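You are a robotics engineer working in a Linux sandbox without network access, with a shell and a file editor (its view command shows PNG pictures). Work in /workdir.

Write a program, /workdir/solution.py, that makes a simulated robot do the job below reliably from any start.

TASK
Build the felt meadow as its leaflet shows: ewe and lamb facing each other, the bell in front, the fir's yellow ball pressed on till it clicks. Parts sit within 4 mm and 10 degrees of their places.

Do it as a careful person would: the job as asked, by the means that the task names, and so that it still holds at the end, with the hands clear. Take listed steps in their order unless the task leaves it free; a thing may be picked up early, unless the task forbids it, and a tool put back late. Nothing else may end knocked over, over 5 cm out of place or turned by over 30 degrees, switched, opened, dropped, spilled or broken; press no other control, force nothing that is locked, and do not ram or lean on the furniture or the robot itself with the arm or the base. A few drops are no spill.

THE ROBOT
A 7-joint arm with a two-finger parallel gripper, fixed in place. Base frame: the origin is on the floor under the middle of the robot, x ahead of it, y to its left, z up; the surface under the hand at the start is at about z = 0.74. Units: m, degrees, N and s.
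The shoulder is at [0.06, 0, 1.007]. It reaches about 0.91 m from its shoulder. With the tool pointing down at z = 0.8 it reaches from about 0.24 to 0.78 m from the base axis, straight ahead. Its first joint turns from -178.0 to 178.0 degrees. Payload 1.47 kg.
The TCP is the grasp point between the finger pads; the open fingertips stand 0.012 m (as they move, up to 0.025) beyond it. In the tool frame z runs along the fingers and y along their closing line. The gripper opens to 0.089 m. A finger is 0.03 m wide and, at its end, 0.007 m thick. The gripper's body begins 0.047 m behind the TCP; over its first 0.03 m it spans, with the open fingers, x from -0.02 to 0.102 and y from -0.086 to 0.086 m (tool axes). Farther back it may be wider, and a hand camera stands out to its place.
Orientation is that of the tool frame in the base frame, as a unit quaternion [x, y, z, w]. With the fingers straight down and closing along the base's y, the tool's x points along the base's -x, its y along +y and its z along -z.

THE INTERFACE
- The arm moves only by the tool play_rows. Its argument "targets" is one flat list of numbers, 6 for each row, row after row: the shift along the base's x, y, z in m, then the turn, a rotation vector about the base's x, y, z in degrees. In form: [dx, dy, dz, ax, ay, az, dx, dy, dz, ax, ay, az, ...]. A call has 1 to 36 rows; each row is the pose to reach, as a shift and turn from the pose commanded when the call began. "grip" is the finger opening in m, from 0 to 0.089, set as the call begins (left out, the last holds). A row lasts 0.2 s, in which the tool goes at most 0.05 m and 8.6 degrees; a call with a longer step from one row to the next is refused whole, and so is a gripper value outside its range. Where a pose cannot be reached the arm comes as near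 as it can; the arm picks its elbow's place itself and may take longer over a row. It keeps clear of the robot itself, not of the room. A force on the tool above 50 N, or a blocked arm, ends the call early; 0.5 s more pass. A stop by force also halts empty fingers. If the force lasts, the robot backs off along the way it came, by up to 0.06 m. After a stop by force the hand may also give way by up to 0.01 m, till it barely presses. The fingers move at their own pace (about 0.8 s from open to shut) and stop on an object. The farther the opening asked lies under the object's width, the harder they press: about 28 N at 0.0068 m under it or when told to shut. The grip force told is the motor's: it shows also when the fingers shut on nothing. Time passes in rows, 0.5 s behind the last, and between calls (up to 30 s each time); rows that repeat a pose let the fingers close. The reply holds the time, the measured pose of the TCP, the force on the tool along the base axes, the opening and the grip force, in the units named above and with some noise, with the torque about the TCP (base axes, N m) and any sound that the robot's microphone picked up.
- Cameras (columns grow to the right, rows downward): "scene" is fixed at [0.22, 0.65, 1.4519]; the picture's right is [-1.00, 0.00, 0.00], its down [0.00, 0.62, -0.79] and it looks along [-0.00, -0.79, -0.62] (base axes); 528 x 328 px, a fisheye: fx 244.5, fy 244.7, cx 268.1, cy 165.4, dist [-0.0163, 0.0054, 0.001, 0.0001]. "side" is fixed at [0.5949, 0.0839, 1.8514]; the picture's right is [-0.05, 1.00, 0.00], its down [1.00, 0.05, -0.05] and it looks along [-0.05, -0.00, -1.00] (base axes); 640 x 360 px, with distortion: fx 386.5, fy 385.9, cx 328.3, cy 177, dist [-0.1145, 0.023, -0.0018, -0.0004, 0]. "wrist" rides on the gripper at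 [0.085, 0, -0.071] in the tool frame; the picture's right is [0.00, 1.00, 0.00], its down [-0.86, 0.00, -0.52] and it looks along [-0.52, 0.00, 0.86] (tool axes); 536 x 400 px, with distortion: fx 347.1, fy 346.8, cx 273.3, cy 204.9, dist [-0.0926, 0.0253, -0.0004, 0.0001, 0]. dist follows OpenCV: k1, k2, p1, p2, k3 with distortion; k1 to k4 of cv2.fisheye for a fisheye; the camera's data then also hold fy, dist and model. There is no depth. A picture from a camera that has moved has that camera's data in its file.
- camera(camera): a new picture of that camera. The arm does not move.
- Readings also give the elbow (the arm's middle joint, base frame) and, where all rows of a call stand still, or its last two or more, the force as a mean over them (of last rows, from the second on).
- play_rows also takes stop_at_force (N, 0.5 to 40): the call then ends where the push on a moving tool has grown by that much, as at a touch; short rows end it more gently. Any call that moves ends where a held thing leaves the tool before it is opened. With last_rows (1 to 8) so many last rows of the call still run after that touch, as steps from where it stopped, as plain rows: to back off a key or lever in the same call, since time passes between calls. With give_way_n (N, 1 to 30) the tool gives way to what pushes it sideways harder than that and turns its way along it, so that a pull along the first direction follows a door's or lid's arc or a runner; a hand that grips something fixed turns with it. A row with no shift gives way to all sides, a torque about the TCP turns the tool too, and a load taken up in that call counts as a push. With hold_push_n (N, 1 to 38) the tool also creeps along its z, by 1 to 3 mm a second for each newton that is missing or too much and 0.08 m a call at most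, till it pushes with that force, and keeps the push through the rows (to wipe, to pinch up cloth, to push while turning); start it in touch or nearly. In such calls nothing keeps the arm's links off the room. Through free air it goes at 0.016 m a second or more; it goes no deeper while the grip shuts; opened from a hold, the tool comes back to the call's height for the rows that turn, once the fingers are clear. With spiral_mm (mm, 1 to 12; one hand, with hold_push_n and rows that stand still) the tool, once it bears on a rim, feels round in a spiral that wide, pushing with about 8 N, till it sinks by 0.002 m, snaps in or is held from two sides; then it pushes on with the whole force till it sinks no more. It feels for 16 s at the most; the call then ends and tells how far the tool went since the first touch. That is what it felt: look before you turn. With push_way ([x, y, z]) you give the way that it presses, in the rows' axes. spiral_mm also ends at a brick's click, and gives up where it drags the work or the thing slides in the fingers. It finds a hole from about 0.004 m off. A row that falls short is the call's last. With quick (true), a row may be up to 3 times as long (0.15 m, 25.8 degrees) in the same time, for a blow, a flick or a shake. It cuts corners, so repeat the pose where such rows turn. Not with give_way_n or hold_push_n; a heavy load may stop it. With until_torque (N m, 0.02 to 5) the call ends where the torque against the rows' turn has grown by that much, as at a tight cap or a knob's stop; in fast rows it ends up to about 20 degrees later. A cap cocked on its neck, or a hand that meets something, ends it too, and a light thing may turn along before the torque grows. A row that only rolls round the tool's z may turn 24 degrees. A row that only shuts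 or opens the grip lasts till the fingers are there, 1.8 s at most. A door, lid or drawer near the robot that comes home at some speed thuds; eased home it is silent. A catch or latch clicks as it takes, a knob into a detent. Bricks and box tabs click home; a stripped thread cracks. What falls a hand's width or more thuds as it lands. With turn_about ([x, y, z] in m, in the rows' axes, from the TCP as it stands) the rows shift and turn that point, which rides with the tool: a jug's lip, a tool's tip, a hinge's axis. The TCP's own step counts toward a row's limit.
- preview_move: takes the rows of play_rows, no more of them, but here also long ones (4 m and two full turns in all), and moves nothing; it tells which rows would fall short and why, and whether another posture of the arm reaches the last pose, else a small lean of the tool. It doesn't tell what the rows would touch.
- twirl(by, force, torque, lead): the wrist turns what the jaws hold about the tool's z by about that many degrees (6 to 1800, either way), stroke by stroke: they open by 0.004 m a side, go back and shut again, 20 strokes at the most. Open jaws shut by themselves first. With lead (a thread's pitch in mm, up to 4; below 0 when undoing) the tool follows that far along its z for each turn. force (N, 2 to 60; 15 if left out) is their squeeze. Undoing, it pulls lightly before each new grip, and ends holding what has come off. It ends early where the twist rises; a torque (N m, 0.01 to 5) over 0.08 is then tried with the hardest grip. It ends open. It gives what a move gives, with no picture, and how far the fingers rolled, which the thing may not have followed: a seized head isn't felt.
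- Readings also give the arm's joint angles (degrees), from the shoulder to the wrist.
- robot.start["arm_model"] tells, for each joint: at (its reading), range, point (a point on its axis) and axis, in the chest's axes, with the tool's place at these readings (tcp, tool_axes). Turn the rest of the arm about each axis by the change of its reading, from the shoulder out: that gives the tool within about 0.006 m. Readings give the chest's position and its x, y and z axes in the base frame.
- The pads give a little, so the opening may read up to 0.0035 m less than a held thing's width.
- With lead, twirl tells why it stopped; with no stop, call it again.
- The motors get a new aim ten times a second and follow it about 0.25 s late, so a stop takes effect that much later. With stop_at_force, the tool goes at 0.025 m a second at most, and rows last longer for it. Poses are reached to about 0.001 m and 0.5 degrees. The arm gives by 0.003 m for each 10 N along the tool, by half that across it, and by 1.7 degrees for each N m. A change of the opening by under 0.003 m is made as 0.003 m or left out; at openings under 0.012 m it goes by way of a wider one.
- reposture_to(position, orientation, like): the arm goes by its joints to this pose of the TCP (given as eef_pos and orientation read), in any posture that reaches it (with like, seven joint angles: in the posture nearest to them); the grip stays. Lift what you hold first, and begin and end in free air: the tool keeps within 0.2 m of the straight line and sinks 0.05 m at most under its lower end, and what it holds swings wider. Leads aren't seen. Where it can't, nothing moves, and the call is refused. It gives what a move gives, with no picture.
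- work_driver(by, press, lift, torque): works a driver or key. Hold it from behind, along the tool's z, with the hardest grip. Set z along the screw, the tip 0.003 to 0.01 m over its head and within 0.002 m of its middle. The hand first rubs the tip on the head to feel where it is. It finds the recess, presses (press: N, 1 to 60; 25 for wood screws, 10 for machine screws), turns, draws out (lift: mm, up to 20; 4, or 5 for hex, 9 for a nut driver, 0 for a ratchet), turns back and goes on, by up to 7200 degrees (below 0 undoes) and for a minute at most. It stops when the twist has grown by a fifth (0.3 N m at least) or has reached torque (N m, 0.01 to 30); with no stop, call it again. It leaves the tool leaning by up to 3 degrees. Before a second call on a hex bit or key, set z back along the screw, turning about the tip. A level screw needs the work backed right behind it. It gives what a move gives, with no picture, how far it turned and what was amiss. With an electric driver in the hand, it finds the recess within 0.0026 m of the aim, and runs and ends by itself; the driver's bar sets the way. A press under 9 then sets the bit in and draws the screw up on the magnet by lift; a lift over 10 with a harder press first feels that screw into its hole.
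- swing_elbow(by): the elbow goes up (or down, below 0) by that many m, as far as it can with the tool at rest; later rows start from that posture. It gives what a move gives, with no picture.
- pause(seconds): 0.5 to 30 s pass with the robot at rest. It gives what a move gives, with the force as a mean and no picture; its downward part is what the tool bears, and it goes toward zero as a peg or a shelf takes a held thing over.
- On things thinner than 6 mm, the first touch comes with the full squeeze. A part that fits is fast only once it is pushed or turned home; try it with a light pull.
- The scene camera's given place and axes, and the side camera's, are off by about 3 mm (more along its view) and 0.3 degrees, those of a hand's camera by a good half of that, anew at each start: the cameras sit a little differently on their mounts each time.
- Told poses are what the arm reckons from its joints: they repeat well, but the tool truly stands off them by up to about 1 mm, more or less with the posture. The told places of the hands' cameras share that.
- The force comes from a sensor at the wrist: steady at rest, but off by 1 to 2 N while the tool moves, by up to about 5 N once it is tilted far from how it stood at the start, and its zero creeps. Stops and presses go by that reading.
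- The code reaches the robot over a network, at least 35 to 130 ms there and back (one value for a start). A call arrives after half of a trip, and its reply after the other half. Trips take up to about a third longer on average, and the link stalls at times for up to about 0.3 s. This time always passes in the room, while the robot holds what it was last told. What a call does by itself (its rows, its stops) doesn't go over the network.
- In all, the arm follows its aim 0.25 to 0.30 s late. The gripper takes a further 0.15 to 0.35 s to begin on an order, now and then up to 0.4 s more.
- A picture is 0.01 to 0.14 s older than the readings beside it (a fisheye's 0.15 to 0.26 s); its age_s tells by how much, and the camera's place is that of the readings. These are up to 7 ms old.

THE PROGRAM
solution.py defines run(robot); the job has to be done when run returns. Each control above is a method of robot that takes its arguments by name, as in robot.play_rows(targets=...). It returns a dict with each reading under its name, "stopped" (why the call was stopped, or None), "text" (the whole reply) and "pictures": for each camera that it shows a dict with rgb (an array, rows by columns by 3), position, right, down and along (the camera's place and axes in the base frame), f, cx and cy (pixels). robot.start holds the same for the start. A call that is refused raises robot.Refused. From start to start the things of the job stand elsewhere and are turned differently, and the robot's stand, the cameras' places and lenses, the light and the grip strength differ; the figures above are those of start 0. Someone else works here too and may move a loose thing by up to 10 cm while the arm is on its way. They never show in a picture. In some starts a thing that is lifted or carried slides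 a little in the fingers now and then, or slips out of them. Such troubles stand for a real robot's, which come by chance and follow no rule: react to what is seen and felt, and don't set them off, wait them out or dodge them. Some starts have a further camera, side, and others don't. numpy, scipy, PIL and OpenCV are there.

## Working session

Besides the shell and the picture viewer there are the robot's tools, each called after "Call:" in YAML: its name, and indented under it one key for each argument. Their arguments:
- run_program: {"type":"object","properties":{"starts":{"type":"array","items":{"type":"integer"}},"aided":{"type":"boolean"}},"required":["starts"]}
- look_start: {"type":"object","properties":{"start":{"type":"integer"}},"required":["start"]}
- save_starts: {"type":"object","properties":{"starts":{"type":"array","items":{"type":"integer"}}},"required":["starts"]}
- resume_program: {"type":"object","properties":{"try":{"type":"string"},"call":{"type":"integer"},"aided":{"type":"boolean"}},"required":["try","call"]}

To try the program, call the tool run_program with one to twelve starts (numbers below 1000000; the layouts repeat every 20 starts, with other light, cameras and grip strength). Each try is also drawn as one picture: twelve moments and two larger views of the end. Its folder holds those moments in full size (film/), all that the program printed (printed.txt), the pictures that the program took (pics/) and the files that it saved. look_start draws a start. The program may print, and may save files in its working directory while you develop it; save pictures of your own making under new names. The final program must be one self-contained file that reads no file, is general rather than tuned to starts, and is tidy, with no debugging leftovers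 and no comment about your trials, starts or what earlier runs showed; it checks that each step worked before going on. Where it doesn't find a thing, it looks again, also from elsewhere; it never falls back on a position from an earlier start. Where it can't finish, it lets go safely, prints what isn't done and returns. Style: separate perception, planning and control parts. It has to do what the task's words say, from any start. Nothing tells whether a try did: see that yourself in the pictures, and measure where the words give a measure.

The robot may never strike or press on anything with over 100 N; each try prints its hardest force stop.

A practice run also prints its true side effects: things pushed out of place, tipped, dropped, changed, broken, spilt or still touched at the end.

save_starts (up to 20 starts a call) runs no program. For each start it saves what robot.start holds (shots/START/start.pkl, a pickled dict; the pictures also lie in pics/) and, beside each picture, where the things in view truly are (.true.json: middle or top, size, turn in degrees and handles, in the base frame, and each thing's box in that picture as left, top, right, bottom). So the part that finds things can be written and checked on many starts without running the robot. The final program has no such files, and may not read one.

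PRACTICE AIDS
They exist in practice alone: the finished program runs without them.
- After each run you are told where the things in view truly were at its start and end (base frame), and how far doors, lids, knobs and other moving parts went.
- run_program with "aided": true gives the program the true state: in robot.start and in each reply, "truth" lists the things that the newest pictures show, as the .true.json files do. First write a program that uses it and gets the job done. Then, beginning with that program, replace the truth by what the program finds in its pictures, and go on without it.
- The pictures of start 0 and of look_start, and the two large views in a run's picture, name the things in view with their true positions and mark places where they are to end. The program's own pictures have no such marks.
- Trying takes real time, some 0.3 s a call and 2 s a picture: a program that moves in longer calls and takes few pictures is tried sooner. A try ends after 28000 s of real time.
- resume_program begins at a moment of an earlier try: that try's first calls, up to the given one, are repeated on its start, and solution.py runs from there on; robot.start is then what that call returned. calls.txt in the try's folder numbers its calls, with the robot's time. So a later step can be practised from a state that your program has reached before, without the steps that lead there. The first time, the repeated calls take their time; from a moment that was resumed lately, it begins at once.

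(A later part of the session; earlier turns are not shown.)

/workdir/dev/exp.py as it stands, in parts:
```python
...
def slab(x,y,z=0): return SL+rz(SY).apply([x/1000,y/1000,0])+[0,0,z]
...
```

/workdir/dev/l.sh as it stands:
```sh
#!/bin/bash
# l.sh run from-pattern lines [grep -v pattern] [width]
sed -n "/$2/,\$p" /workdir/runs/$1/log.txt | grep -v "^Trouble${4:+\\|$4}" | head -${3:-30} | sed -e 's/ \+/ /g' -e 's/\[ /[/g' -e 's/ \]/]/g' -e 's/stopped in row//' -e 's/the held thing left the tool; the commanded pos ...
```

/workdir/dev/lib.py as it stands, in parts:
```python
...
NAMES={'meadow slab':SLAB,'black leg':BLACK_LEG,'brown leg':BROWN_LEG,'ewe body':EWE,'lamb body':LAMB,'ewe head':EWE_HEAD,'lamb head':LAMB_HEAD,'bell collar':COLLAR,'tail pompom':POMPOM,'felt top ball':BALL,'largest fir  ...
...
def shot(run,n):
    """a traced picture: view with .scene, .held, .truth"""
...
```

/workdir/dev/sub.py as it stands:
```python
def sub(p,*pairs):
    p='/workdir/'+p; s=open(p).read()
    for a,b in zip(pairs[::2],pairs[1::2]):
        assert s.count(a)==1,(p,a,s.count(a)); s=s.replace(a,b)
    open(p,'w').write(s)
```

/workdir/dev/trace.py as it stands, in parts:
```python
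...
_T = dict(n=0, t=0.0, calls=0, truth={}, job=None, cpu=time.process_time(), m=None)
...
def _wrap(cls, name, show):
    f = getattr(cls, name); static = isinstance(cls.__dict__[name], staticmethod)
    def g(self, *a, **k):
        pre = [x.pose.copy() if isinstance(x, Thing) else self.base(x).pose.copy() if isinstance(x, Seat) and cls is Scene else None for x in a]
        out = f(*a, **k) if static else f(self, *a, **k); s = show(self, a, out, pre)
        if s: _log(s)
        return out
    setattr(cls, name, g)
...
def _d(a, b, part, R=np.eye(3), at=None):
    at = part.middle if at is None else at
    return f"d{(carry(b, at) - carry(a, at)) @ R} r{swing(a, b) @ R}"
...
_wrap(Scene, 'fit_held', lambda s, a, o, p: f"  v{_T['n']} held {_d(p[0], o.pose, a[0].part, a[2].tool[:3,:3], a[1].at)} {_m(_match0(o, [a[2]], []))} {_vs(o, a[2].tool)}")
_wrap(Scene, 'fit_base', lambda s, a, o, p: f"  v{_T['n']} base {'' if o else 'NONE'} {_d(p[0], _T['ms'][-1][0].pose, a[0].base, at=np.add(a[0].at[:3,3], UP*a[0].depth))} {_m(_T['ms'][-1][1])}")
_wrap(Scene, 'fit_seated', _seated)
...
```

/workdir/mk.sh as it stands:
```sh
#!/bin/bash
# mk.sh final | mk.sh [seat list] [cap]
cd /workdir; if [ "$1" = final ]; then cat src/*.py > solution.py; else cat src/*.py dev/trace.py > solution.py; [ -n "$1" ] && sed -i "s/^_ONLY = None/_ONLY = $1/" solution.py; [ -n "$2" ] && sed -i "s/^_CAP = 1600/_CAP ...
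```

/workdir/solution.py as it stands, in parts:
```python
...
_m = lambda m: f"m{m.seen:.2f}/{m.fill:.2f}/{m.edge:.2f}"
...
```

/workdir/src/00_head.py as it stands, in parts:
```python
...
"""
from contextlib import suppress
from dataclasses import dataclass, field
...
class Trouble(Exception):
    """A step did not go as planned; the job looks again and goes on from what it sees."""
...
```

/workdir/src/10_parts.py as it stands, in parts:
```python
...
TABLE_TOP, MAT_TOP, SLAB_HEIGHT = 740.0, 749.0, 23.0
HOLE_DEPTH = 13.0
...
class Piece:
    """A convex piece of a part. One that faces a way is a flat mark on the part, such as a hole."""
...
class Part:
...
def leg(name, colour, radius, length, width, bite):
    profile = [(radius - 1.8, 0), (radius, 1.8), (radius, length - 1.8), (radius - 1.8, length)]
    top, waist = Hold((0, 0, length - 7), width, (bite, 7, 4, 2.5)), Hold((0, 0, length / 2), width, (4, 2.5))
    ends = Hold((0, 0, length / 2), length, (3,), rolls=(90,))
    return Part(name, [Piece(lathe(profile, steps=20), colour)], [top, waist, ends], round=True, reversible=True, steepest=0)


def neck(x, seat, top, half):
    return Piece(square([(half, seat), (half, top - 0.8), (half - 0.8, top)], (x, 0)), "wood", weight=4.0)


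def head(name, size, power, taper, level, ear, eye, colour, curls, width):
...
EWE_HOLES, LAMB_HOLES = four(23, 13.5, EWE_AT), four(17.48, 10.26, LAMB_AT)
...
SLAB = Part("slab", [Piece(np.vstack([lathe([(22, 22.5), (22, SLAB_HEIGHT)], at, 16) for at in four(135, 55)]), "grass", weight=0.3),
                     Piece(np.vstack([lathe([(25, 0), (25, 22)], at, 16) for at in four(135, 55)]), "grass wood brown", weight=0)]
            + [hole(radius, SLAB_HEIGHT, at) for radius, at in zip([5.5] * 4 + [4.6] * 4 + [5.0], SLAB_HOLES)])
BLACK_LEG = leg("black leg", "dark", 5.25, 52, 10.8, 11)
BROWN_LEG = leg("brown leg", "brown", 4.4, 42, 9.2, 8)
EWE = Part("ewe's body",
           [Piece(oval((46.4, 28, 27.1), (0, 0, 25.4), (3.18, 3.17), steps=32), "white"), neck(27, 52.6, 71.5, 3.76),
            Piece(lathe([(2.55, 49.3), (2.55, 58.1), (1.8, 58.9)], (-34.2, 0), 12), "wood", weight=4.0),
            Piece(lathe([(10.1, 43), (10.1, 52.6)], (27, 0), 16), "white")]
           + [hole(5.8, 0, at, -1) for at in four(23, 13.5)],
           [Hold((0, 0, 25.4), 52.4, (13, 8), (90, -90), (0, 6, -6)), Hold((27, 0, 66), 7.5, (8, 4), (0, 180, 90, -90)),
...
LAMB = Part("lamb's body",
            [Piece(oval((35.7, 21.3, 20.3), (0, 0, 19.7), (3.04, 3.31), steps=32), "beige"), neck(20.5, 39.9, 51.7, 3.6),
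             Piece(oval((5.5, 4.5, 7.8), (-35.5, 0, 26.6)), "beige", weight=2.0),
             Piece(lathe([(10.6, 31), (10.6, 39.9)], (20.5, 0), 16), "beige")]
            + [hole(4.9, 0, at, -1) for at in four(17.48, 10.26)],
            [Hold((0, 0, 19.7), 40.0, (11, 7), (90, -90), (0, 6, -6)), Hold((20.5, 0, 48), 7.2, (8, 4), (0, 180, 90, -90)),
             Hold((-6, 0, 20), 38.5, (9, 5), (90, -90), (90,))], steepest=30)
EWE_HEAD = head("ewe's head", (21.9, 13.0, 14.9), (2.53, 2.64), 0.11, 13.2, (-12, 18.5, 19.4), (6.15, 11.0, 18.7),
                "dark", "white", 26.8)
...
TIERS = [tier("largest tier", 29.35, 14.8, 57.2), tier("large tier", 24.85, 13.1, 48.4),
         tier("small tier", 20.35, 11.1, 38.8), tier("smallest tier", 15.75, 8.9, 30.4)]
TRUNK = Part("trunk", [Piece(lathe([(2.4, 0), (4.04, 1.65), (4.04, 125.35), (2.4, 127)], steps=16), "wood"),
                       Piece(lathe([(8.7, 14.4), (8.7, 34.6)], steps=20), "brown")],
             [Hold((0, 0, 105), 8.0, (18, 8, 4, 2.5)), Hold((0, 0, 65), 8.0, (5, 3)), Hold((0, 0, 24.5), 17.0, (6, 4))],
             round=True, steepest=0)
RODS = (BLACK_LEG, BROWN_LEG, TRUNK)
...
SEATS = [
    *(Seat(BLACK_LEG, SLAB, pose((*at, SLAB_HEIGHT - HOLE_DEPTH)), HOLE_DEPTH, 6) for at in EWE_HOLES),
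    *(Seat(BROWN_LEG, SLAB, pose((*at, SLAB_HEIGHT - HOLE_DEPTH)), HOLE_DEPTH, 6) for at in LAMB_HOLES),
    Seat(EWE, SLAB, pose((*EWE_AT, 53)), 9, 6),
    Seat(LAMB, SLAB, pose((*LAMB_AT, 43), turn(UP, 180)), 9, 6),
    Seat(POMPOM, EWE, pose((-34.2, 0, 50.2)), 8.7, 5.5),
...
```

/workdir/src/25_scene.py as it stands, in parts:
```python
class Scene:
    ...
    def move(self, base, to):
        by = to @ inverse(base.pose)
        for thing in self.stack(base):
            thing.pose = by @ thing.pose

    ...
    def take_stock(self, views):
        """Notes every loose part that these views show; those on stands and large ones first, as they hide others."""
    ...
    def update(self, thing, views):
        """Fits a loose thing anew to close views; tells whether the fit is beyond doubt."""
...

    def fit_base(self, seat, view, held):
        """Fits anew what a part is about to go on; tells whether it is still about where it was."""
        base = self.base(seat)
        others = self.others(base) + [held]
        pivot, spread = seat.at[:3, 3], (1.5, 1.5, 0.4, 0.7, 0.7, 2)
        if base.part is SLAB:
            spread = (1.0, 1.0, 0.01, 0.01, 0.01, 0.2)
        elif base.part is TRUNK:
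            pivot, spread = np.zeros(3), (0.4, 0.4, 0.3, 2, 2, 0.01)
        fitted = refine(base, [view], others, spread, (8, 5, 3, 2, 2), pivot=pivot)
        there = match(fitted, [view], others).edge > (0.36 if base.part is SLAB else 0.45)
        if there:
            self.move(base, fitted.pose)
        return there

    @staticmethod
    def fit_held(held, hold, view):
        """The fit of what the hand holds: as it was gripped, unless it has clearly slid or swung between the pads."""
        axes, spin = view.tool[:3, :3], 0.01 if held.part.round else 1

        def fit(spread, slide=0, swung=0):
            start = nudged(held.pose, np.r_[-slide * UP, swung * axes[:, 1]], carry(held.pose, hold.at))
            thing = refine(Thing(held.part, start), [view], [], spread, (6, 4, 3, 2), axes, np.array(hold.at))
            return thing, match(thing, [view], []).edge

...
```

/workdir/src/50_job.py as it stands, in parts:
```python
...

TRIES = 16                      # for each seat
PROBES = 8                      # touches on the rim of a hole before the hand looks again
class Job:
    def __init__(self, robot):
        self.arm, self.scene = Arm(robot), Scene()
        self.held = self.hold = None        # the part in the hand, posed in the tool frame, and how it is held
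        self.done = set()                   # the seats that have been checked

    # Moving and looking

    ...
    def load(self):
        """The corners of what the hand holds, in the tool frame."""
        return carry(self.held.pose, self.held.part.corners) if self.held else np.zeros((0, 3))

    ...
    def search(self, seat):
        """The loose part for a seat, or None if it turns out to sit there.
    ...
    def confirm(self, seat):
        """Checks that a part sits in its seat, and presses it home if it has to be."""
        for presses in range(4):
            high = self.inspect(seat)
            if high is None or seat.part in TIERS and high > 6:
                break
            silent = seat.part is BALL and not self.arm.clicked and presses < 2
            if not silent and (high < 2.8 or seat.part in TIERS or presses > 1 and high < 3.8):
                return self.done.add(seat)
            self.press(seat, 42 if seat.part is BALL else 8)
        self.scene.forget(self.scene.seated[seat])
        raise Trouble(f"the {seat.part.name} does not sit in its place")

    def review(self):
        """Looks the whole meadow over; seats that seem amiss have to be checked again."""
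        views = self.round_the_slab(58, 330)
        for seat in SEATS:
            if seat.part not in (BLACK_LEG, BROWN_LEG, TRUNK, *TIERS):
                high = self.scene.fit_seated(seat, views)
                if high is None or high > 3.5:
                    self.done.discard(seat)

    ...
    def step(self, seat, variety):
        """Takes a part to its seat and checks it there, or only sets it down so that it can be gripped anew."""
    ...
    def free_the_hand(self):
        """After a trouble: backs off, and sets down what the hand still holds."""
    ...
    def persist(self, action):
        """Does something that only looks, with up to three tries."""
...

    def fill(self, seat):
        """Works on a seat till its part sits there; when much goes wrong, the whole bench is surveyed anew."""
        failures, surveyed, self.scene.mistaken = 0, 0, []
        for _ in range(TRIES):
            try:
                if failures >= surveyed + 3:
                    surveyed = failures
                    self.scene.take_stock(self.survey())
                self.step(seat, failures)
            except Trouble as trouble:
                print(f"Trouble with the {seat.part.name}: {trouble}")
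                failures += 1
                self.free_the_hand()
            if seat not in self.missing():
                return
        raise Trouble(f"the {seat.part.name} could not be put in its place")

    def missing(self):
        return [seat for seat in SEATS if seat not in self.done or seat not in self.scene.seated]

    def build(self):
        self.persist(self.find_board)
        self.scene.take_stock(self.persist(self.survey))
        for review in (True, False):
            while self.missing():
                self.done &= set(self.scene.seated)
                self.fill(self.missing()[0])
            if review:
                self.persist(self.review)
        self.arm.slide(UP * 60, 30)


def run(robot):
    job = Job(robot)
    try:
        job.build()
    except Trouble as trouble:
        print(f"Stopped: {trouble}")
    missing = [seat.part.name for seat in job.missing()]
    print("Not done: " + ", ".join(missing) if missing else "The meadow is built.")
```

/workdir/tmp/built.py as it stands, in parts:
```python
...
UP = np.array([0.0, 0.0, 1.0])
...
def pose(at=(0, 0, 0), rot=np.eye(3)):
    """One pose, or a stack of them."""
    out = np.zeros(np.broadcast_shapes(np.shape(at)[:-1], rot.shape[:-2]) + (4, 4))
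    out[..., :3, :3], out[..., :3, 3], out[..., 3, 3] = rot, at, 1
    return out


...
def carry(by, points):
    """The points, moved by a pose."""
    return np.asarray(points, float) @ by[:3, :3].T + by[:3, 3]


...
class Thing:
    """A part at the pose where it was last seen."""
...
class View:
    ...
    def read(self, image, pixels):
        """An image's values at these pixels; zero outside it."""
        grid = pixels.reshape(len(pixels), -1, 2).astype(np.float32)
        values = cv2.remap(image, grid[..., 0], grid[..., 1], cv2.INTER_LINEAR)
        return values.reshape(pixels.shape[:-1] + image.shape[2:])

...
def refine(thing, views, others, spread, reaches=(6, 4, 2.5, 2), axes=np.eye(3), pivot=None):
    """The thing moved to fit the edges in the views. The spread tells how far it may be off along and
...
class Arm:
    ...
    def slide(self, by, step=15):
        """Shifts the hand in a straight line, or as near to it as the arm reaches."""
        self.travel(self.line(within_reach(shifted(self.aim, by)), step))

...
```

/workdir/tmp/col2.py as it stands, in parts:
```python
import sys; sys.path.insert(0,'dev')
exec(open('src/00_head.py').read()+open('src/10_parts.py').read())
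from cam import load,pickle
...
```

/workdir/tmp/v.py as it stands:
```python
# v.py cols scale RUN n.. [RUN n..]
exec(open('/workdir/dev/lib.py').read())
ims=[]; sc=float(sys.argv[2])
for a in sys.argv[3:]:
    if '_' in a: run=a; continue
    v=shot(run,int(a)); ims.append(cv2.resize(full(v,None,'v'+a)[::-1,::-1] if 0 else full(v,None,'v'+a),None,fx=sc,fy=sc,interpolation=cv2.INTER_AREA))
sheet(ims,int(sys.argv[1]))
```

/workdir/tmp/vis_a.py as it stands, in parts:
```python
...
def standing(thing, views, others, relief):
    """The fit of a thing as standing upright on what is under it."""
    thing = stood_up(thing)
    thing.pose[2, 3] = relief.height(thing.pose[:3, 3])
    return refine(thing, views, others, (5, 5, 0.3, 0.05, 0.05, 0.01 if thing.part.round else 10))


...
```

View /workdir/tmp/a.png

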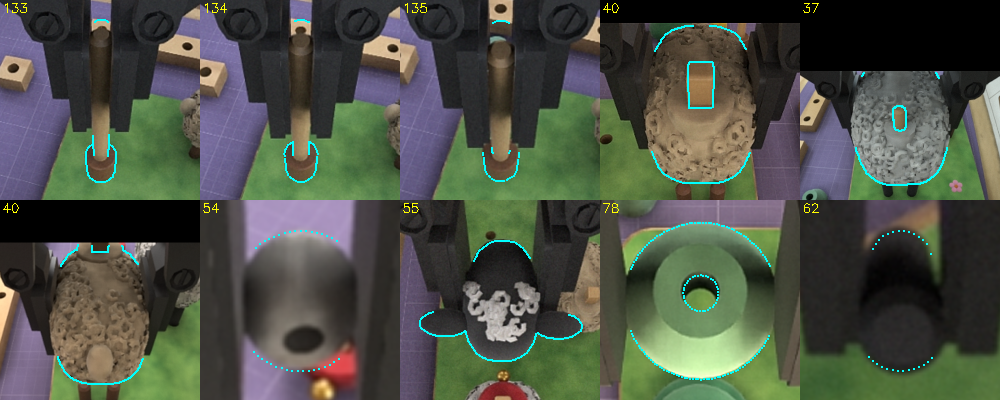

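```bash
cd /workdir && python - <<'E'
exec(open('dev/sub.py').read())
sub('src/10_parts.py','''EWE = Part("ewe's body",''','''EWE = Part("ewe's body",''','''EWE_HEAD = head(''','''LEGS = {EWE: standing(BLACK_LEG, EWE_HOLES), LAMB: standing(BROWN_LEG, LAMB_HOLES)}
EWE_HEAD = head(''','''def neck(''','''def standing(leg, holes):
    """What shows of an animal's four legs in the slab."""
    above = np.maximum(leg.corners + UP * (SLAB_HEIGHT - HOLE_DEPTH), (-np.inf, -np.inf, SLAB_HEIGHT))
    return Part(leg.name, [Piece(above + (*at, 0), leg.colours[0]) for at in holes])


def neck(''')
s=open('src/25_scene.py').read(); a=s.index("    def fit_base"); b=s.index("    @staticmethod\n    def fit_held")
s=s[:a]+'''    def fit_base(self, seat, view, held):
        """Fits anew what a part is about to go on; tells whether it is still about where it was."""
        base = self.base(seat)
        shape = Thing(LEGS.get(seat.part, base.part), base.pose)
        others = [other for other in self.others(base) if other.part.name != shape.part.name] + [held]
        pivot, spread = seat.at[:3, 3], (1.5, 1.5, 0.4, 0.7, 0.7, 2)
        if base.part is SLAB:
            spread = (1.0, 1.0, 0.01, 0.01, 0.01, 0.2)
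        elif base.part is TRUNK:
            pivot, spread = np.zeros(3), (0.4, 0.4, 0.3, 2, 2, 0.01)
        fitted = refine(shape, [view], others, spread, (8, 5, 3, 2, 2), pivot=pivot)
        there = match(fitted, [view], others).edge > 0.45
        if there:
            self.move(base, fitted.pose)
        return there

'''+s[b:]
open('src/25_scene.py','w').write(s)
E
cat > tmp/t3.py <<'E'
exec(open('/workdir/dev/lib.py').read())
import re
L=dict(LEGS); out=[]
for f in sorted(glob.glob('runs/02[1-9]_*/log.txt')+glob.glob('runs/03[0-8]_*/log.txt')+glob.glob('runs/042_*/log.txt')):
    name=''
    for l in open(f):
        if 'TAKE' in l: name=l
        m=re.search(r'v(\d+) held',l)
        if m and 'body' in name:
            name=''
            try: v=shot(f.split('/')[1],int(m[1]))
            except Exception: continue
            seat=SEATS[8 if v.held.part is EWE else 9]; T=[t['centre'] for t in v.truth if NAMES[t['name']] is SEATS[0 if seat.part is EWE else 4].part]
            sc=v.scene; p0=sc.slab.pose.copy(); row=[]
            true=np.mean(T,0)*1000 if len(T)==4 else None
            at=lambda p: carry(p,seat.at[:3,3]); R=v.tool[:3,:3]
            for legs in ({},L):
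                LEGS.clear(); LEGS.update(legs); sc.move(sc.slab,p0.copy()); _m0=match; box_=[]
                def match(*a,_m=_m0):
                    r=_m(*a); box_.append((a[0],r)); return r
                sc.fit_base(seat,v,v.held); match=_m0; th,r=box_[-1]
                row+=[*((at(th.pose)-at(p0))@R)[:2],r.edge]
            out.append([seat.part is EWE,*row,*(((true-at(p0))@R)[:2] if true is not None else (np.nan,)*2)])
out=np.array(out,float)
for k in (1,0):
    o=out[out[:,0]==k]; t=o[np.isfinite(o[:,7])]
    print('ewe' if k else 'lamb',len(o),'slab d',o[:,1:3].mean(0),o[:,1:3].std(0),'edge',np.sort(o[:,3])[:3],'| legs d',o[:,4:6].mean(0),o[:,4:6].std(0),'edge',np.sort(o[:,6])[:4])
    print('   truth n',len(t),'prior',t[:,7:].mean(0),t[:,7:].std(0),'slab',(t[:,7:]-t[:,1:3]).mean(0),(t[:,7:]-t[:,1:3]).std(0),'legs',(t[:,7:]-t[:,4:6]).mean(0),(t[:,7:]-t[:,4:6]).std(0))
E
python tmp/t3.py
```

```text
ewe 39 slab d [-0.29 -0.11] [0.45 0.29] edge [0.24 0.25 0.31] | legs d [ 0.1  -0.09] [0.44 0.44] edge [0.84 0.86 0.87 0.87]
   truth n 16 prior [-0.25  0.14] [1.65 0.54] slab [0.13 0.19] [1.81 0.52] legs [-0.29  0.06] [1.74 0.37]
lamb 36 slab d [-0.75 -0.01] [0.63 0.44] edge [0.36 0.37 0.39] | legs d [-0.07 -0.1 ] [0.48 0.33] edge [0.84 0.86 0.86 0.87]
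   truth n 15 prior [ 0.4  -0.11] [0.69 0.38] slab [0.99 0.09] [0.56 0.53] legs [0.31 0.06] [0.38 0.37]
```

```bash
cd /workdir && python - <<'E'
exec(open('dev/sub.py').read())
sub('src/25_scene.py','there = match(fitted, [view], others).edge > 0.45','there = match(fitted, [view], others).edge > (0.6 if seat.part in LEGS else 0.42)')
s=open('src/50_job.py').read(); a=s.index("    def fill(self, seat)"); b=s.index("def run(robot)")
s=s[:a]+'''    def missing(self):
        self.done &= set(self.scene.seated)
        return [seat for seat in SEATS if seat not in self.done]

    def work_on(self, seat):
        """One go at a seat. When much goes wrong, the whole bench is looked over anew."""
        self.tries[seat] += 1
        if self.tries[seat] > TRIES:
            raise Trouble(f"the {seat.part.name} could not be put in its place")
        try:
            self.step(seat, self.failures[seat])
        except Trouble as trouble:
            print(f"Trouble with the {seat.part.name}: {trouble}")
            self.failures[seat] += 1
            self.free_the_hand()
            if self.failures[seat] % 4 == 0:
                self.scene.take_stock(self.persist(self.survey))
                self.persist(self.review)

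    def build(self):
        self.persist(self.find_board)
        self.scene.take_stock(self.persist(self.survey))
        for review in (True, False):
            while self.missing():
                self.work_on(self.missing()[0])
            if review:
                self.persist(self.review)
        self.arm.slide(UP * 60, 30)


'''+s[b:]
open('src/50_job.py','w').write(s)
sub('src/50_job.py','''        self.done = set()                   # the seats that have been checked
''','''        self.done = set()                   # the seats that have been checked
        self.tries, self.failures = Counter(), Counter()
''','''            if seat.part not in (BLACK_LEG, BROWN_LEG, TRUNK, *TIERS):''','''            if seat not in self.missing() and seat.part not in (*RODS, *TIERS):''',
'''            if not silent and (high < 2.8 or seat.part in TIERS or presses > 1 and high < 3.8):
                return self.done.add(seat)''','''            if not silent and (high < 2.8 or seat.part in TIERS or presses > 1 and high < 3.8):
                self.scene.mistaken.clear()
                return self.done.add(seat)''','TRIES = 16 ','TRIES = 20 ')
sub('src/00_head.py','from contextlib import','from collections import Counter\nfrom contextlib import')
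sub('dev/trace.py','''_wrap(Scene, 'fit_base', lambda s, a, o, p: f"  v{_T['n']} base {'' if o else 'NONE'} {_d(p[0], _T['ms'][-1][0].pose, a[0].base''','''_wrap(Scene, 'fit_base', lambda s, a, o, p: f"  v{_T['n']} base {'' if o else 'NONE'} {_d(p[0], _T['ms'][-1][0].pose, a[0].base''')
E
grep -n "in self.scene.seated\|self.done" src/50_job.py; ./mk.sh "" 4200 "{'all':0.7}"
```

```text
13:        self.done = set()                   # the seats that have been checked
356:                return self.done.add(seat)
368:                    self.done.discard(seat)
374:        thing = None if seat in self.scene.seated else self.search(seat)
413:        self.done &= set(self.scene.seated)
414:        return [seat for seat in SEATS if seat not in self.done]
2268 solution.py
```

Call:
run_program:
  starts: [201,207,208,212,214,219]
  aided: true

```text
start 201: the program ran to its end; ended at 2174 s after 1413 calls; force stops 0; side effects: none; picture: runs/045_start201/film.png
truly, at the start (base frame, m): meadow slab middle [0.566, 0.241, 0.761], turned -45.0 degrees; black leg middle [0.346, 0.248, 0.779], turned -45.0 degrees; black leg middle [0.377, 0.217, 0.779], turned -45.0 degrees; black leg middle [0.408, 0.186, 0.779], turned -45.0 degrees; black leg middle [0.439, 0.155, 0.779], turned -45.0 degrees; ewe body middle [0.448, 0.471, 0.785], turned 22.0 degrees; ewe head middle [0.351, 0.511, 0.763], turned -179.0 degrees; bell collar middle [0.4, 0.386, 0.76], turned -35.0 degrees; tail pompom middle [0.324, 0.277, 0.757], turned 149.0 degrees; brown leg middle [0.48, 0.114, 0.774], turned -45.0 degrees; brown leg middle [0.511, 0.083, 0.774], turned -45.0 degrees; brown leg middle [0.542, 0.052, 0.774], turned -45.0 degrees; brown leg middle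 [0.573, 0.021, 0.774], turned -45.0 degrees; lamb body middle [0.665, -0.127, 0.775], turned -68.0 degrees; lamb head middle [0.235, 0.386, 0.761], turned -44.0 degrees; fir trunk middle [0.672, 0.021, 0.816], turned -45.0 degrees
truly, at the end (base frame, m): meadow slab middle [0.566, 0.241, 0.761], turned -45.0 degrees; black leg middle [0.49, 0.325, 0.785], turned -60.0 degrees; black leg middle [0.509, 0.344, 0.785], turned -31.0 degrees; black leg middle [0.523, 0.293, 0.785], turned 160.0 degrees; black leg middle [0.542, 0.312, 0.785], turned -30.0 degrees; ewe body middle [0.516, 0.319, 0.838], turned -45.0 degrees; ewe head middle [0.539, 0.498, 0.76], turned 87.0 degrees; bell collar middle [0.538, 0.297, 0.859], turned -44.0 degrees; tail pompom middle [0.492, 0.343, 0.86], turned 91.0 degrees; brown leg middle [0.543, 0.193, 0.78], turned -33.0 degrees; brown leg middle [0.557, 0.207, 0.78], turned -1.0 degrees; brown leg middle [0.581, 0.183, 0.78], turned -45.0 degrees; lamb body middle [0.564, 0.186, 0.818], turned 135.0 degrees; lamb head middle [0.235, 0.386, 0.761], turned -44.0 degrees; fir trunk middle [0.672, 0.021, 0.816], turned -45.0 degrees; largest fir tier middle [0.781, 0.018, 0.759], turned -45.0 degrees
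s not to be seen
Trouble with the ewe's head: the ewe's head is not to be seen
Trouble with the ewe's head: the ewe's head is not to be seen
Trouble with the ewe's head: the ewe's head is not to be seen
Trouble with the ewe's head: the ewe's head is not to be seen
Trouble with the ewe's head: the ewe's head is not to be seen
Trouble with the ewe's head: the ewe's head is not to be seen
Trouble with the ewe's head: the ewe's head is not to be seen
Trouble with the ewe's head: the ewe's head is not to be seen
Stopped: the ewe's head could not be put in its place
Not done: ewe's head, lamb's head, trunk, largest tier, large tier, small tier, smallest tier, yellow ball
[2174s c1399] END cpu 189

start 207: the program ran to its end; ended at 3481 s after 914 calls; force stops 0; side effects: none; picture: runs/045_start207/film.png
truly, at the start (base frame, m): meadow slab middle [0.566, 0.311, 0.761], turned -45.0 degrees; black leg middle [0.346, 0.319, 0.779], turned -45.0 degrees; black leg middle [0.377, 0.288, 0.779], turned -45.0 degrees; black leg middle [0.408, 0.257, 0.779], turned -45.0 degrees; black leg middle [0.439, 0.226, 0.779], turned -45.0 degrees; ewe body middle [0.375, 0.598, 0.785], turned -167.0 degrees; ewe head middle [0.256, 0.494, 0.763], turned -40.0 degrees; bell collar middle [0.4, 0.457, 0.76], turned -35.0 degrees; tail pompom middle [0.457, 0.509, 0.757], turned -154.0 degrees; brown leg middle [0.48, 0.185, 0.774], turned -45.0 degrees; brown leg middle [0.511, 0.154, 0.774], turned -45.0 degrees; brown leg middle [0.542, 0.123, 0.774], turned -45.0 degrees; brown leg middle [0.573, 0.091, 0.774], turned -45.0 degrees; lamb body middle [0.737, -0.021, 0.775], turned 88.0 degrees; lamb head middle [0.354, 0.393, 0.761], turned 134.0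 degrees; fir trunk middle [0.672, 0.092, 0.816], turned -45.0 degrees
truly, at the end (base frame, m): meadow slab middle [0.566, 0.311, 0.761], turned -45.0 degrees; black leg middle [0.49, 0.396, 0.785], turned -138.0 degrees; black leg middle [0.509, 0.415, 0.785], turned -48.0 degrees; black leg middle [0.523, 0.363, 0.785], turned -45.0 degrees; black leg middle [0.542, 0.382, 0.785], turned -45.0 degrees; ewe body middle [0.516, 0.389, 0.838], turned -45.0 degrees; ewe head middle [0.335, 0.422, 0.765], turned 40.0 degrees; bell collar middle [0.539, 0.367, 0.859], turned -45.0 degrees; tail pompom middle [0.493, 0.413, 0.86], turned -151.0 degrees; brown leg middle [0.542, 0.263, 0.78], turned -30.0 degrees; brown leg middle [0.557, 0.278, 0.78], turned -30.0 degrees; lamb body middle [0.564, 0.256, 0.818], turned 135.0 degrees; lamb head middle [0.354, 0.392, 0.761], turned 134.0 degrees; fir trunk middle [0.672, 0.092, 0.816], turned -45.0 degrees; largest fir tier middle [0.781, 0.089, 0.759], turned -45.0 degrees; large fir tier middle [0.846, 0.208, 0.759], turned 78.0 degrees
no way to grip the ewe's head
Trouble with the ewe's head: there was no way to grip the ewe's head
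Trouble with the ewe's head: there was no way to grip the ewe's head
Trouble with the ewe's head: there was no way to grip the ewe's head
Trouble with the ewe's head: there was no way to grip the ewe's head
Trouble with the ewe's head: there was no way to grip the ewe's head
Trouble with the ewe's head: there was no way to grip the ewe's head
Trouble with the ewe's head: there was no way to grip the ewe's head
Stopped: the ewe's head could not be put in its place
Not done: ewe's head, lamb's head, trunk, largest tier, large tier, small tier, smallest tier, yellow ball
[3481s c910] END cpu 2011

start 208: the program ran to its end; ended at 1805 s after 992 calls; force stops 0; side effects: none; picture: runs/045_start208/film.png
truly, at the start (base frame, m): meadow slab middle [0.459, 0.347, 0.761], turned -45.0 degrees; black leg middle [0.24, 0.354, 0.779], turned -45.0 degrees; black leg middle [0.271, 0.323, 0.779], turned -45.0 degrees; black leg middle [0.302, 0.292, 0.779], turned -45.0 degrees; black leg middle [0.333, 0.261, 0.779], turned -45.0 degrees; ewe body middle [0.267, 0.648, 0.785], turned 171.0 degrees; ewe head middle [0.358, 0.558, 0.763], turned 10.0 degrees; bell collar middle [0.294, 0.492, 0.76], turned -35.0 degrees; tail pompom middle [0.093, 0.543, 0.748], turned 38.0 degrees; brown leg middle [0.374, 0.22, 0.774], turned -45.0 degrees; brown leg middle [0.405, 0.189, 0.774], turned -45.0 degrees; brown leg middle [0.436, 0.158, 0.774], turned -45.0 degrees; lamb body middle [0.513, 0.015, 0.775], turned -89.0 degrees; lamb head middle [0.184, 0.434, 0.761], turned -119.0 degrees; fir trunk middle [0.566, 0.127, 0.816], turned -45.0 degrees; largest fir tier middle [0.675, 0.124, 0.759], turned -45.0 degrees
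truly, at the end (base frame, m): meadow slab middle [0.459, 0.347, 0.761], turned -45.0 degrees; black leg middle [0.384, 0.432, 0.785], turned -79.0 degrees; black leg middle [0.436, 0.417, 0.785], turned -59.0 degrees; black leg middle [0.404, 0.45, 0.785], turned -79.0 degrees; black leg middle [0.416, 0.399, 0.785], turned -38.0 degrees; ewe body middle [0.41, 0.424, 0.838], turned -45.0 degrees; ewe head middle [0.435, 0.399, 0.877], turned -43.0 degrees; bell collar middle [0.432, 0.402, 0.859], turned -45.0 degrees; tail pompom middle [0.386, 0.448, 0.86], turned -21.0 degrees; brown leg middle [0.451, 0.313, 0.78], turned 154.0 degrees; brown leg middle [0.475, 0.288, 0.78], turned -60.0 degrees; lamb body middle [0.458, 0.291, 0.818], turned 136.0 degrees; lamb head middle [0.435, 0.314, 0.844], turned 135.0 degrees; fir trunk middle [0.563, 0.292, 0.822], turned -30.0 degrees; largest fir tier middle [0.563, 0.292, 0.805], turned -14.0 degrees; large fir tier middle [0.563, 0.293, 0.825], turned -42.0 degrees
on purpose
Trouble with the black leg: dropped on purpose
Trouble with the black leg: dropped on purpose
Trouble with the brown leg: dropped on purpose
Trouble with the ewe's body: dropped on purpose
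Trouble with the tail pompom: dropped on purpose
Trouble with the tail pompom: there was no way to grip the tail pompom
Trouble with the tail pompom: there was no way to grip the tail pompom
Trouble with the tail pompom: there was no way to grip the tail pompom
Trouble with the collar: dropped on purpose
Trouble with the lamb's head: dropped on purpose
Trouble with the largest tier: dropped on purpose
Trouble with the yellow ball: dropped on purpose
The meadow is built.
[1805s c988] END cpu 263

start 212: the program ran to its end; ended at 1689 s after 970 calls; force stops 0; side effects: none; picture: runs/045_start212/film.png
truly, at the start (base frame, m): meadow slab middle [0.621, 0.3, 0.761], turned 138.0 degrees; black leg middle [0.381, 0.284, 0.779], turned -45.0 degrees; black leg middle [0.412, 0.253, 0.779], turned -45.0 degrees; black leg middle [0.443, 0.222, 0.779], turned -45.0 degrees; black leg middle [0.474, 0.19, 0.779], turned -45.0 degrees; ewe body middle [0.41, 0.557, 0.785], turned -53.0 degrees; ewe head middle [0.381, 0.457, 0.763], turned 125.0 degrees; bell collar middle [0.435, 0.422, 0.76], turned -35.0 degrees; tail pompom middle [0.485, 0.43, 0.757], turned -49.0 degrees; brown leg middle [0.515, 0.149, 0.774], turned -45.0 degrees; brown leg middle [0.547, 0.118, 0.774], turned -45.0 degrees; brown leg middle [0.578, 0.087, 0.774], turned -45.0 degrees; brown leg middle [0.609, 0.056, 0.774], turned -45.0 degrees; lamb body middle [0.792, -0.082, 0.77], turned 11.0 degrees; lamb head middle [0.264, 0.425, 0.761], turned 122.0 degrees; fir trunk middle [0.707, 0.057, 0.816], turned -45.0 degrees
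truly, at the end (base frame, m): meadow slab middle [0.621, 0.3, 0.761], turned 138.0 degrees; black leg middle [0.666, 0.251, 0.785], turned -75.0 degrees; black leg middle [0.701, 0.22, 0.785], turned -73.0 degrees; black leg middle [0.648, 0.23, 0.785], turned -37.0 degrees; black leg middle [0.682, 0.2, 0.785], turned -57.0 degrees; ewe body middle [0.675, 0.225, 0.838], turned 138.0 degrees; ewe head middle [0.648, 0.249, 0.877], turned 138.0 degrees; bell collar middle [0.652, 0.246, 0.859], turned 138.0 degrees; tail pompom middle [0.7, 0.203, 0.86], turned -75.0 degrees; lamb body middle [0.619, 0.355, 0.818], turned -41.0 degrees; lamb head middle [0.645, 0.334, 0.844], turned -41.0 degrees; fir trunk middle [0.514, 0.349, 0.822], turned -12.0 degrees; largest fir tier middle [0.514, 0.349, 0.805], turned -27.0 degrees; large fir tier middle [0.515, 0.349, 0.825], turned -26.0 degrees; small fir tier middle [0.515, 0.35, 0.845], turned -113.0 degrees; smallest fir tier middle [0.515, 0.35, 0.865], turned -7.0 degrees
rown leg: dropped on purpose
Trouble with the brown leg: dropped on purpose
Trouble with the brown leg: the brown leg is not where it was
Trouble with the brown leg: the brown leg is not where it was
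Trouble with the brown leg: dropped on purpose
Trouble with the ewe's body: dropped on purpose
Trouble with the tail pompom: dropped on purpose
Trouble with the collar: dropped on purpose
Trouble with the lamb's head: dropped on purpose
Trouble with the lamb's head: there was no way to grip the lamb's head
Trouble with the largest tier: dropped on purpose
Trouble with the large tier: dropped on purpose
Trouble with the small tier: dropped on purpose
The meadow is built.
[1688s c968] END cpu 233

start 214: the program ran to its end; ended at 1520 s after 855 calls; force stops 0; side effects: none; picture: runs/045_start214/film.png
truly, at the start (base frame, m): meadow slab middle [0.566, 0.24, 0.761], turned -45.0 degrees; black leg middle [0.346, 0.248, 0.779], turned -45.0 degrees; black leg middle [0.377, 0.217, 0.779], turned -45.0 degrees; black leg middle [0.408, 0.186, 0.779], turned -45.0 degrees; black leg middle [0.439, 0.155, 0.779], turned -45.0 degrees; ewe body middle [0.384, 0.535, 0.785], turned 134.0 degrees; ewe head middle [0.257, 0.419, 0.763], turned 134.0 degrees; bell collar middle [0.4, 0.386, 0.76], turned -35.0 degrees; tail pompom middle [0.352, 0.313, 0.757], turned -108.0 degrees; brown leg middle [0.48, 0.114, 0.774], turned -45.0 degrees; brown leg middle [0.511, 0.083, 0.774], turned -45.0 degrees; brown leg middle [0.542, 0.052, 0.774], turned -45.0 degrees; brown leg middle [0.573, 0.021, 0.774], turned -45.0 degrees; lamb body middle [0.688, -0.098, 0.775], turned 122.0 degrees; lamb head middle [0.237, 0.331, 0.761], turned 137.0 degrees; fir trunk middle [0.672, 0.021, 0.816], turned -45.0 degrees
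truly, at the end (base frame, m): meadow slab middle [0.566, 0.24, 0.761], turned -45.0 degrees; black leg middle [0.49, 0.325, 0.785], turned -60.0 degrees; black leg middle [0.509, 0.344, 0.785], turned -30.0 degrees; black leg middle [0.542, 0.312, 0.785], turned -41.0 degrees; black leg middle [0.523, 0.293, 0.785], turned -28.0 degrees; ewe body middle [0.516, 0.318, 0.838], turned -45.0 degrees; ewe head middle [0.542, 0.293, 0.877], turned -45.0 degrees; bell collar middle [0.539, 0.296, 0.859], turned -45.0 degrees; tail pompom middle [0.492, 0.342, 0.86], turned -125.0 degrees; brown leg middle [0.557, 0.207, 0.78], turned 37.0 degrees; brown leg middle [0.582, 0.182, 0.78], turned -156.0 degrees; lamb body middle [0.564, 0.185, 0.818], turned 134.0 degrees; lamb head middle [0.542, 0.208, 0.844], turned 134.0 degrees; fir trunk middle [0.67, 0.186, 0.822], turned 110.0 degrees; largest fir tier middle [0.67, 0.186, 0.805], turned -33.0 degrees; large fir tier middle [0.67, 0.186, 0.825], turned -92.0 degrees
Trouble with the black leg: dropped on purpose
Trouble with the brown leg: dropped on purpose
Trouble with the brown leg: dropped on purpose
Trouble with the lamb's body: dropped on purpose
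Trouble with the ewe's head: dropped on purpose
Trouble with the lamb's head: dropped on purpose
Trouble with the lamb's head: the arm does not unwind: it found no way there; nothing moved
Trouble with the trunk: dropped on purpose
Trouble with the large tier: dropped on purpose
Trouble with the yellow ball: dropped on purpose
The meadow is built.
[1520s c848] END cpu 165

start 219: the program ran to its end; ended at 1845 s after 1038 calls; force stops 0; side effects: none; picture: runs/045_start219/film.png
truly, at the start (base frame, m): meadow slab middle [0.53, 0.205, 0.761], turned -45.0 degrees; black leg middle [0.31, 0.213, 0.779], turned -45.0 degrees; black leg middle [0.341, 0.182, 0.779], turned -45.0 degrees; black leg middle [0.373, 0.151, 0.779], turned -45.0 degrees; black leg middle [0.404, 0.12, 0.779], turned -45.0 degrees; ewe body middle [0.418, 0.406, 0.785], turned 118.0 degrees; ewe head middle [0.183, 0.318, 0.763], turned 63.0 degrees; bell collar middle [0.364, 0.351, 0.76], turned -35.0 degrees; tail pompom middle [0.237, 0.276, 0.757], turned -20.0 degrees; brown leg middle [0.445, 0.079, 0.774], turned -45.0 degrees; brown leg middle [0.476, 0.048, 0.774], turned -45.0 degrees; brown leg middle [0.507, 0.016, 0.774], turned -45.0 degrees; brown leg middle [0.538, -0.015, 0.774], turned -45.0 degrees; lamb body middle [0.653, -0.136, 0.775], turned -120.0 degrees; lamb head middle [0.262, 0.468, 0.757], turned 174.0 degrees; fir trunk middle [0.636, -0.014, 0.816], turned -45.0 degrees
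truly, at the end (base frame, m): meadow slab middle [0.53, 0.205, 0.761], turned -45.0 degrees; black leg middle [0.455, 0.29, 0.785], turned -60.0 degrees; black leg middle [0.474, 0.309, 0.785], turned -10.0 degrees; ewe body middle [0.481, 0.283, 0.838], turned -45.0 degrees; ewe head middle [0.507, 0.258, 0.877], turned -44.0 degrees; bell collar middle [0.504, 0.261, 0.859], turned -45.0 degrees; tail pompom middle [0.458, 0.307, 0.86], turned -32.0 degrees; brown leg middle [0.522, 0.172, 0.78], turned -44.0 degrees; brown leg middle [0.546, 0.147, 0.78], turned 52.0 degrees; lamb body middle [0.53, 0.15, 0.818], turned 136.0 degrees; lamb head middle [0.506, 0.173, 0.844], turned 135.0 degrees; fir trunk middle [0.634, 0.151, 0.822], turned 84.0 degrees; largest fir tier middle [0.634, 0.151, 0.805], turned -23.0 degrees; large fir tier middle [0.635, 0.151, 0.825], turned -14.0 degrees; small fir tier middle [0.635, 0.151, 0.845], turned 145.0 degrees; smallest fir tier middle [0.634, 0.152, 0.865], turned -125.0 degrees
 the black leg: dropped on purpose
Trouble with the brown leg: dropped on purpose
Trouble with the brown leg: dropped on purpose
Trouble with the brown leg: dropped on purpose
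Trouble with the ewe's body: dropped on purpose
Trouble with the lamb's body: dropped on purpose
Trouble with the tail pompom: dropped on purpose
Trouble with the collar: dropped on purpose
Trouble with the lamb's head: dropped on purpose
Trouble with the trunk: dropped on purpose
Trouble with the largest tier: dropped on purpose
Trouble with the large tier: dropped on purpose
Trouble with the small tier: dropped on purpose
Trouble with the yellow ball: dropped on purpose
The meadow is built.
[1844s c1034] END cpu 189
```

```bash
cd /workdir; python dev/dl.py $(cd runs; ls -d 045_*) | grep -v ": v[0-9]*t[0-9]h0 iT[1-3] OK"
```

```text
== 045_start201
112s c69 black leg: v23t89h2>89/1 v25t90h0 iT1 OK 120s
314s c188 brown leg: v41t90h0>0/24 !the arm does not unwind: it found no way !the arm falls short !the arm does not unwind: it found no way !the arm does not unwind: it found no way !the arm falls short !the arm does not unwind: it found no way !the arm does not unwind: it found no way !the arm falls short !the arm does not unwind: it found no way v43t90h0 iF3 iT4 !the brown leg does not sit in its place v55t89h2>89/ OK 299s
816s c454 tail pompom: !stopped in row 3: the held thing left th v92t0h0 iT1 OK 92s
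1008s c570 ewe's head: !unseen !unseen !unseen SURVEY OK 211s
== 045_start207
52s c30 black leg: v17t90h0>90/1 v19t90h0 iT1 OK 121s
473s c285 ewe's body: v56t103h1>15/96 v58t0h0 iT1 OK 106s
606s c355 lamb's body: v69t89h1>30/96 v71t0h0 iT1 OK 113s
828s c471 ewe's head: DRAG !nogrip DRAG !nogrip DRAG !nogrip SURVEY OK 459s
== 045_start208
362s c234 brown leg: v52t90h1>90/1 v54t90h0 iT1 OK 127s
717s c420 tail pompom: DRAG !nogrip DRAG !nogrip DRAG !nogrip SURVEY OK 305s
1427s c762 largest tier: v168t27h0>0/24 v170t0h0 iT1 OK 98s
1676s c908 yellow ball: v201t0h0 iT7 OK 88s
== 045_start212
180s c115 black leg: v29t90h0 iT1 OK 69s
358s c232 brown leg: !gone v49t1h0 iT1 OK 63s
491s c311 brown leg: v61t90h2>90/1 v63t90h0 iT1 OK 94s
784s c468 tail pompom: v96t93h0>30/96 v102t0h0 iT1 OK 123s
1067s c643 lamb's head: DRAG !nogrip v125t80h0>0/24 v127t0h0 iT1 OK 213s
1334s c741 largest tier: v138t45h0>0/24 v140t0h0 iT1 OK 78s
== 045_start214
374s c233 brown leg: v51t91h1>0/24 v53t0h0 iT1 OK 134s
578s c325 lamb's body: v68t0h1 iT1 OK 65s
759s c430 ewe's head: v87t48h1>0/24 v89t0h0 iT1 OK 83s
865s c490 lamb's head: v100t151h1>60/96 !the arm falls short !the arm does not unwind: it found no way !the arm does not unwind: it found no way !the arm falls short !the arm does not unwind: it found no way !the arm does not unwind: it found no way !the arm falls short !the arm does not unwind: it found no way v102t0h1 iT1 OK 150s
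1034s c567 trunk: v112t73h0 iT2 OK 77s
1400s c773 yellow ball: v153t0h0 iT7 OK 79s
== 045_start219
108s c53 black leg: v20t91h0>91/1 v22t90h0 iT11 OK 160s
616s c343 ewe's body: v64t34h1>0/24 v66t0h0 iT1 OK 85s
726s c406 lamb's body: v74t20h0>0/24 v76t0h0 iT2 OK 89s
1124s c630 lamb's head: v119t37h1>0/24 v121t0h0 iT1 OK 78s
1219s c688 trunk: v131t80h1 iT1 OK 68s
1584s c893 yellow ball: v178t166h0>90/96 !the arm does not unwind: it found no way v184t96h0>0/24 !stopped in row 3: the held thing left th v190t0h0 iT7 OK 218s
```

```bash
cd /workdir && bash dev/l.sh 045_start201 "DROP ewes head\|DROP ewe's head" 8 "" 150; bash dev/l.sh 045_start207 "DROP ewe's head" 60 "raise" 120 | grep -A1 "DRAGG" | head -12; bash dev/l.sh 045_start208 "DROP tail" 40 "raise" 120 | grep -A1 "DRAGG" | head -9; grep -n "v[0-9]* " runs/045_start201/log.txt | sed -n '/ewe.s head/,$p' | sed -n '1,6p' | cut -c1-60; bash dev/l.sh 045_start201 "v41 update" 14 "" 170;  bash dev/l.sh 045_start214 "v100 update" 4 "" 170
```

```text
[1008s c570] DROP ewes head 13 18 [-38.4 61. 198.5]
[1008s c570] raise dropped on purpose [work_on, step, put, sight, go]
[1015s c575] v107 seated ewes head NONE d[0.1 -0.2 1.] r[0.1 -0.2 -0.6] m0.96/0.01/0.15 TRUE[-3.1 204.5 -117.9] tilt135 yaw132
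[1018s c577] v108 seated ewes head NONE d[0.4 0.1 1.2] r[-0.2 0.1 -0.2] m1.00/0.07/0.17 TRUE[-3.1 204.5 -117.9] tilt135 yaw132
[1022s c579] v109 seated ewes head NONE d[0.2 0.1 1.1] r[-0.7 0.3 -0.6] m1.00/0.09/0.16 TRUE[-3.1 204.5 -117.9] tilt135 yaw132
[1048s c596] UNWOUND
[1074s c616] v127 seated ewes head NONE d[-0.2 0.2 2.4] r[-0.6 -0.4 1.] m0.97/0.03/0.22 TRUE[-3.1 204.5 -117.9] tilt135 yaw132
[1077s c618] v128 seated ewes head NONE d[0.5 0.2 -0.7] r[-0.1 0.4 0.2] m1.00/0.10/0.22 TRUE[-3.1 204.5 -117.9] tilt135 yaw132
[987s c492] DRAGGED
[1014s c496] v93 update ewes head True d[14.2 -9.8 -0.8] tilt25 m0.90/0.90/0.67 TRUE[-0.1 1.7 0.3] tilt90 yaw-24
--
[1117s c510] DRAGGED
[1143s c514] v97 update ewes head True d[14.6 -8.4 0.] tilt90 m0.94/0.99/0.70 TRUE[-0.5 1.4 -0.5] tilt90 yaw-0
--
[1249s c526] DRAGGED
[1272s c544] SURVEYED
--
[1410s c567] DRAGGED
[1436s c571] v116 update ewes head True d[8.1 -15.8 -0.7] tilt27 m0.90/0.90/0.68 TRUE[-0.1 2.5 -0.] tilt90 yaw-22
--
[832s c452] DRAGGED
[841s c456] v92 update tail pompom True d[-14.1 14.1 -0.4] tilt0 m1.00/0.86/0.80 TRUE[0.5 -1.5 0.3] tilt94
--
[909s c478] DRAGGED
[916s c482] v100 update tail pompom True d[-15.2 -6. -0.9] tilt0 m1.00/0.87/0.81 TRUE[1.2 -0.8 0.3] tilt81
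--
[979s c504] DRAGGED
[1002s c522] SURVEYED
162:[986s c557]   v105 update ewe's head True d[ 0.1 -0.9 -0
163:[991s c560]   v106 update ewe's head True d[-0.1  0.1  0
168:[1015s c575]   v107 seated ewe's head NONE d[ 0.1 -0.2  
169:[1018s c577]   v108 seated ewe's head NONE d[0.4 0.1 1.2
170:[1022s c579]   v109 seated ewe's head NONE d[0.2 0.1 1.1
172:[1074s c616]   v127 seated ewe's head NONE d[-0.2  0.2  
[354s c206] v41 update brown leg True d[-0.7 -0.5 -1.7] tilt90 m1.00/0.98/0.95 m1.00/0.99/0.89 TRUE[-0.4 0.6 0.6] tilt90
[373s c215] TAKE brown leg h0 at[-11.5 0. 22.3] ang[80.4 -37.4 -0.] w9.3 gf28.2 park0/24
[377s c216] raise the arm does not unwind: it found no way there; nothing moved [park, go, unwind, unwind]
[379s c217] raise the arm falls short [step, park, go, travel]
[382s c218] raise the arm does not unwind: it found no way there; nothing moved [park, go, unwind, unwind]
[386s c221] raise the arm does not unwind: it found no way there; nothing moved [park, go, unwind, unwind]
[388s c222] raise the arm falls short [free_the_hand, park, go, travel]
[390s c223] raise the arm does not unwind: it found no way there; nothing moved [park, go, unwind, unwind]
[394s c226] raise the arm does not unwind: it found no way there; nothing moved [park, go, unwind, unwind]
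[396s c227] raise the arm falls short [free_the_hand, park, go, travel]
[398s c228] raise the arm does not unwind: it found no way there; nothing moved [park, go, unwind, unwind]
[422s c234] UNWOUND
[426s c237] v42 update brown leg True d[2.8 1.4 7.5] tilt83 m1.00/0.99/0.85 TRUE[0.5 -0.3 0.5] tilt90
[432s c240] v43 update brown leg True d[0.3 0.4 0.1] tilt90 m1.00/0.99/0.84 m1.00/0.99/0.85 TRUE[0.2 -0.6 0.5] tilt90
[915s c508] v100 update lambs head True d[-0.2 0. 0.1] tilt151 m0.94/0.95/0.70 m0.92/0.95/0.76 TRUE[1.1 -0.4 0.4] tilt151 yaw1
[930s c515] TAKE lambs head h1 at[-11.5 0. 19.] ang[-17. -54.2 22.] w38.1 gf27.9 park60/96
[932s c516] raise the arm falls short [step, park, go, travel]
[934s c517] raise the arm does not unwind: it found no way there; nothing moved [park, go, unwind, unwind]
```

```bash
cd /workdir && python tmp/v.py 3 0.75 045_start201 111 112 118 045_start207 95 97 045_start208 90; python - <<'E'
import pickle,numpy as np
for run,n in (('045_start201',41),('045_start201',42),('045_start214',100),('045_start214',101)):
    s=pickle.load(open(f'/workdir/runs/{run}/v{n:03d}.pkl','rb'))['state']; print(run,n,s['joint angles'],s['eef_pos'],s['elbow'])
st=pickle.load(open('/workdir/shots/0/start.pkl','rb')); print([j['range'] for j in st['arm_model']['joints']] if 'joints' in st['arm_model'] else st['arm_model'])
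E
```

```text
045_start201 41 [56.1, 17.9, -44.2, 125.4, 36.1, 54.2, -135.1] [0.4806, 0.1546, 0.8225] [0.1609, 0.084, 1.2739]
045_start201 42 [28.7, -3.0, -3.9, 138.6, 3.9, 43.3, -72.7] [0.432, 0.1809, 0.8669] [0.0941, 0.015, 1.3019]
045_start214 100 [159.3, -52.3, -118.0, 162.3, 28.7, -84.0, -54.4] [0.4271, 0.2033, 0.8279] [0.307, -0.044, 1.167]
045_start214 101 [31.6, -5.8, -9.1, 141.6, 3.1, 43.2, -73.4] [0.4232, 0.1601, 0.8663] [0.0829, 0.004, 1.3038]
{'at': [71.79, -28.12, -40.84, 126.86, -18.54, 75.91, -140.83], 'range': [[-175.0, 175.0], [-116.0, 118.0], [-175.0, 175.0], [-3.0, 181.0], [-175.0, 175.0], [-95.0, 178.0], [-175.0, 175.0]], 'point': [[0.06, 0.0, 0.0], [0.06, 0.0, 0.0], [0.0168, -0.1312, 0.2584], [0.0604, -0.1086, 0.2771], [0.3475, 0.0932, 0.2649], [0.3475, 0.0932, 0.2649], [0.4064, 0.1412, 0.1679]], 'axis': [[0.0, 0.0, 1.0], [-0.9499, 0.3125, 0.0], [-0.1473, -0.4477, 0.882], [-0.5384, 0.7843, 0.3082], [0.7522, 0.6121, -0.2438], [-0.6312, 0.7756, -0.0002], [-0.0002, -0.0004, -1.0]], 'slides': [False, False, False, False, False, False, False], 'tcp': [0.4064, 0.1411, 0.0181], 'tool_axes': [[-1.0, 0.0005, 0.0002], [0.0005, 1.0, -0.0004], [-0.0002, -0.0004, -1.0]]}
```

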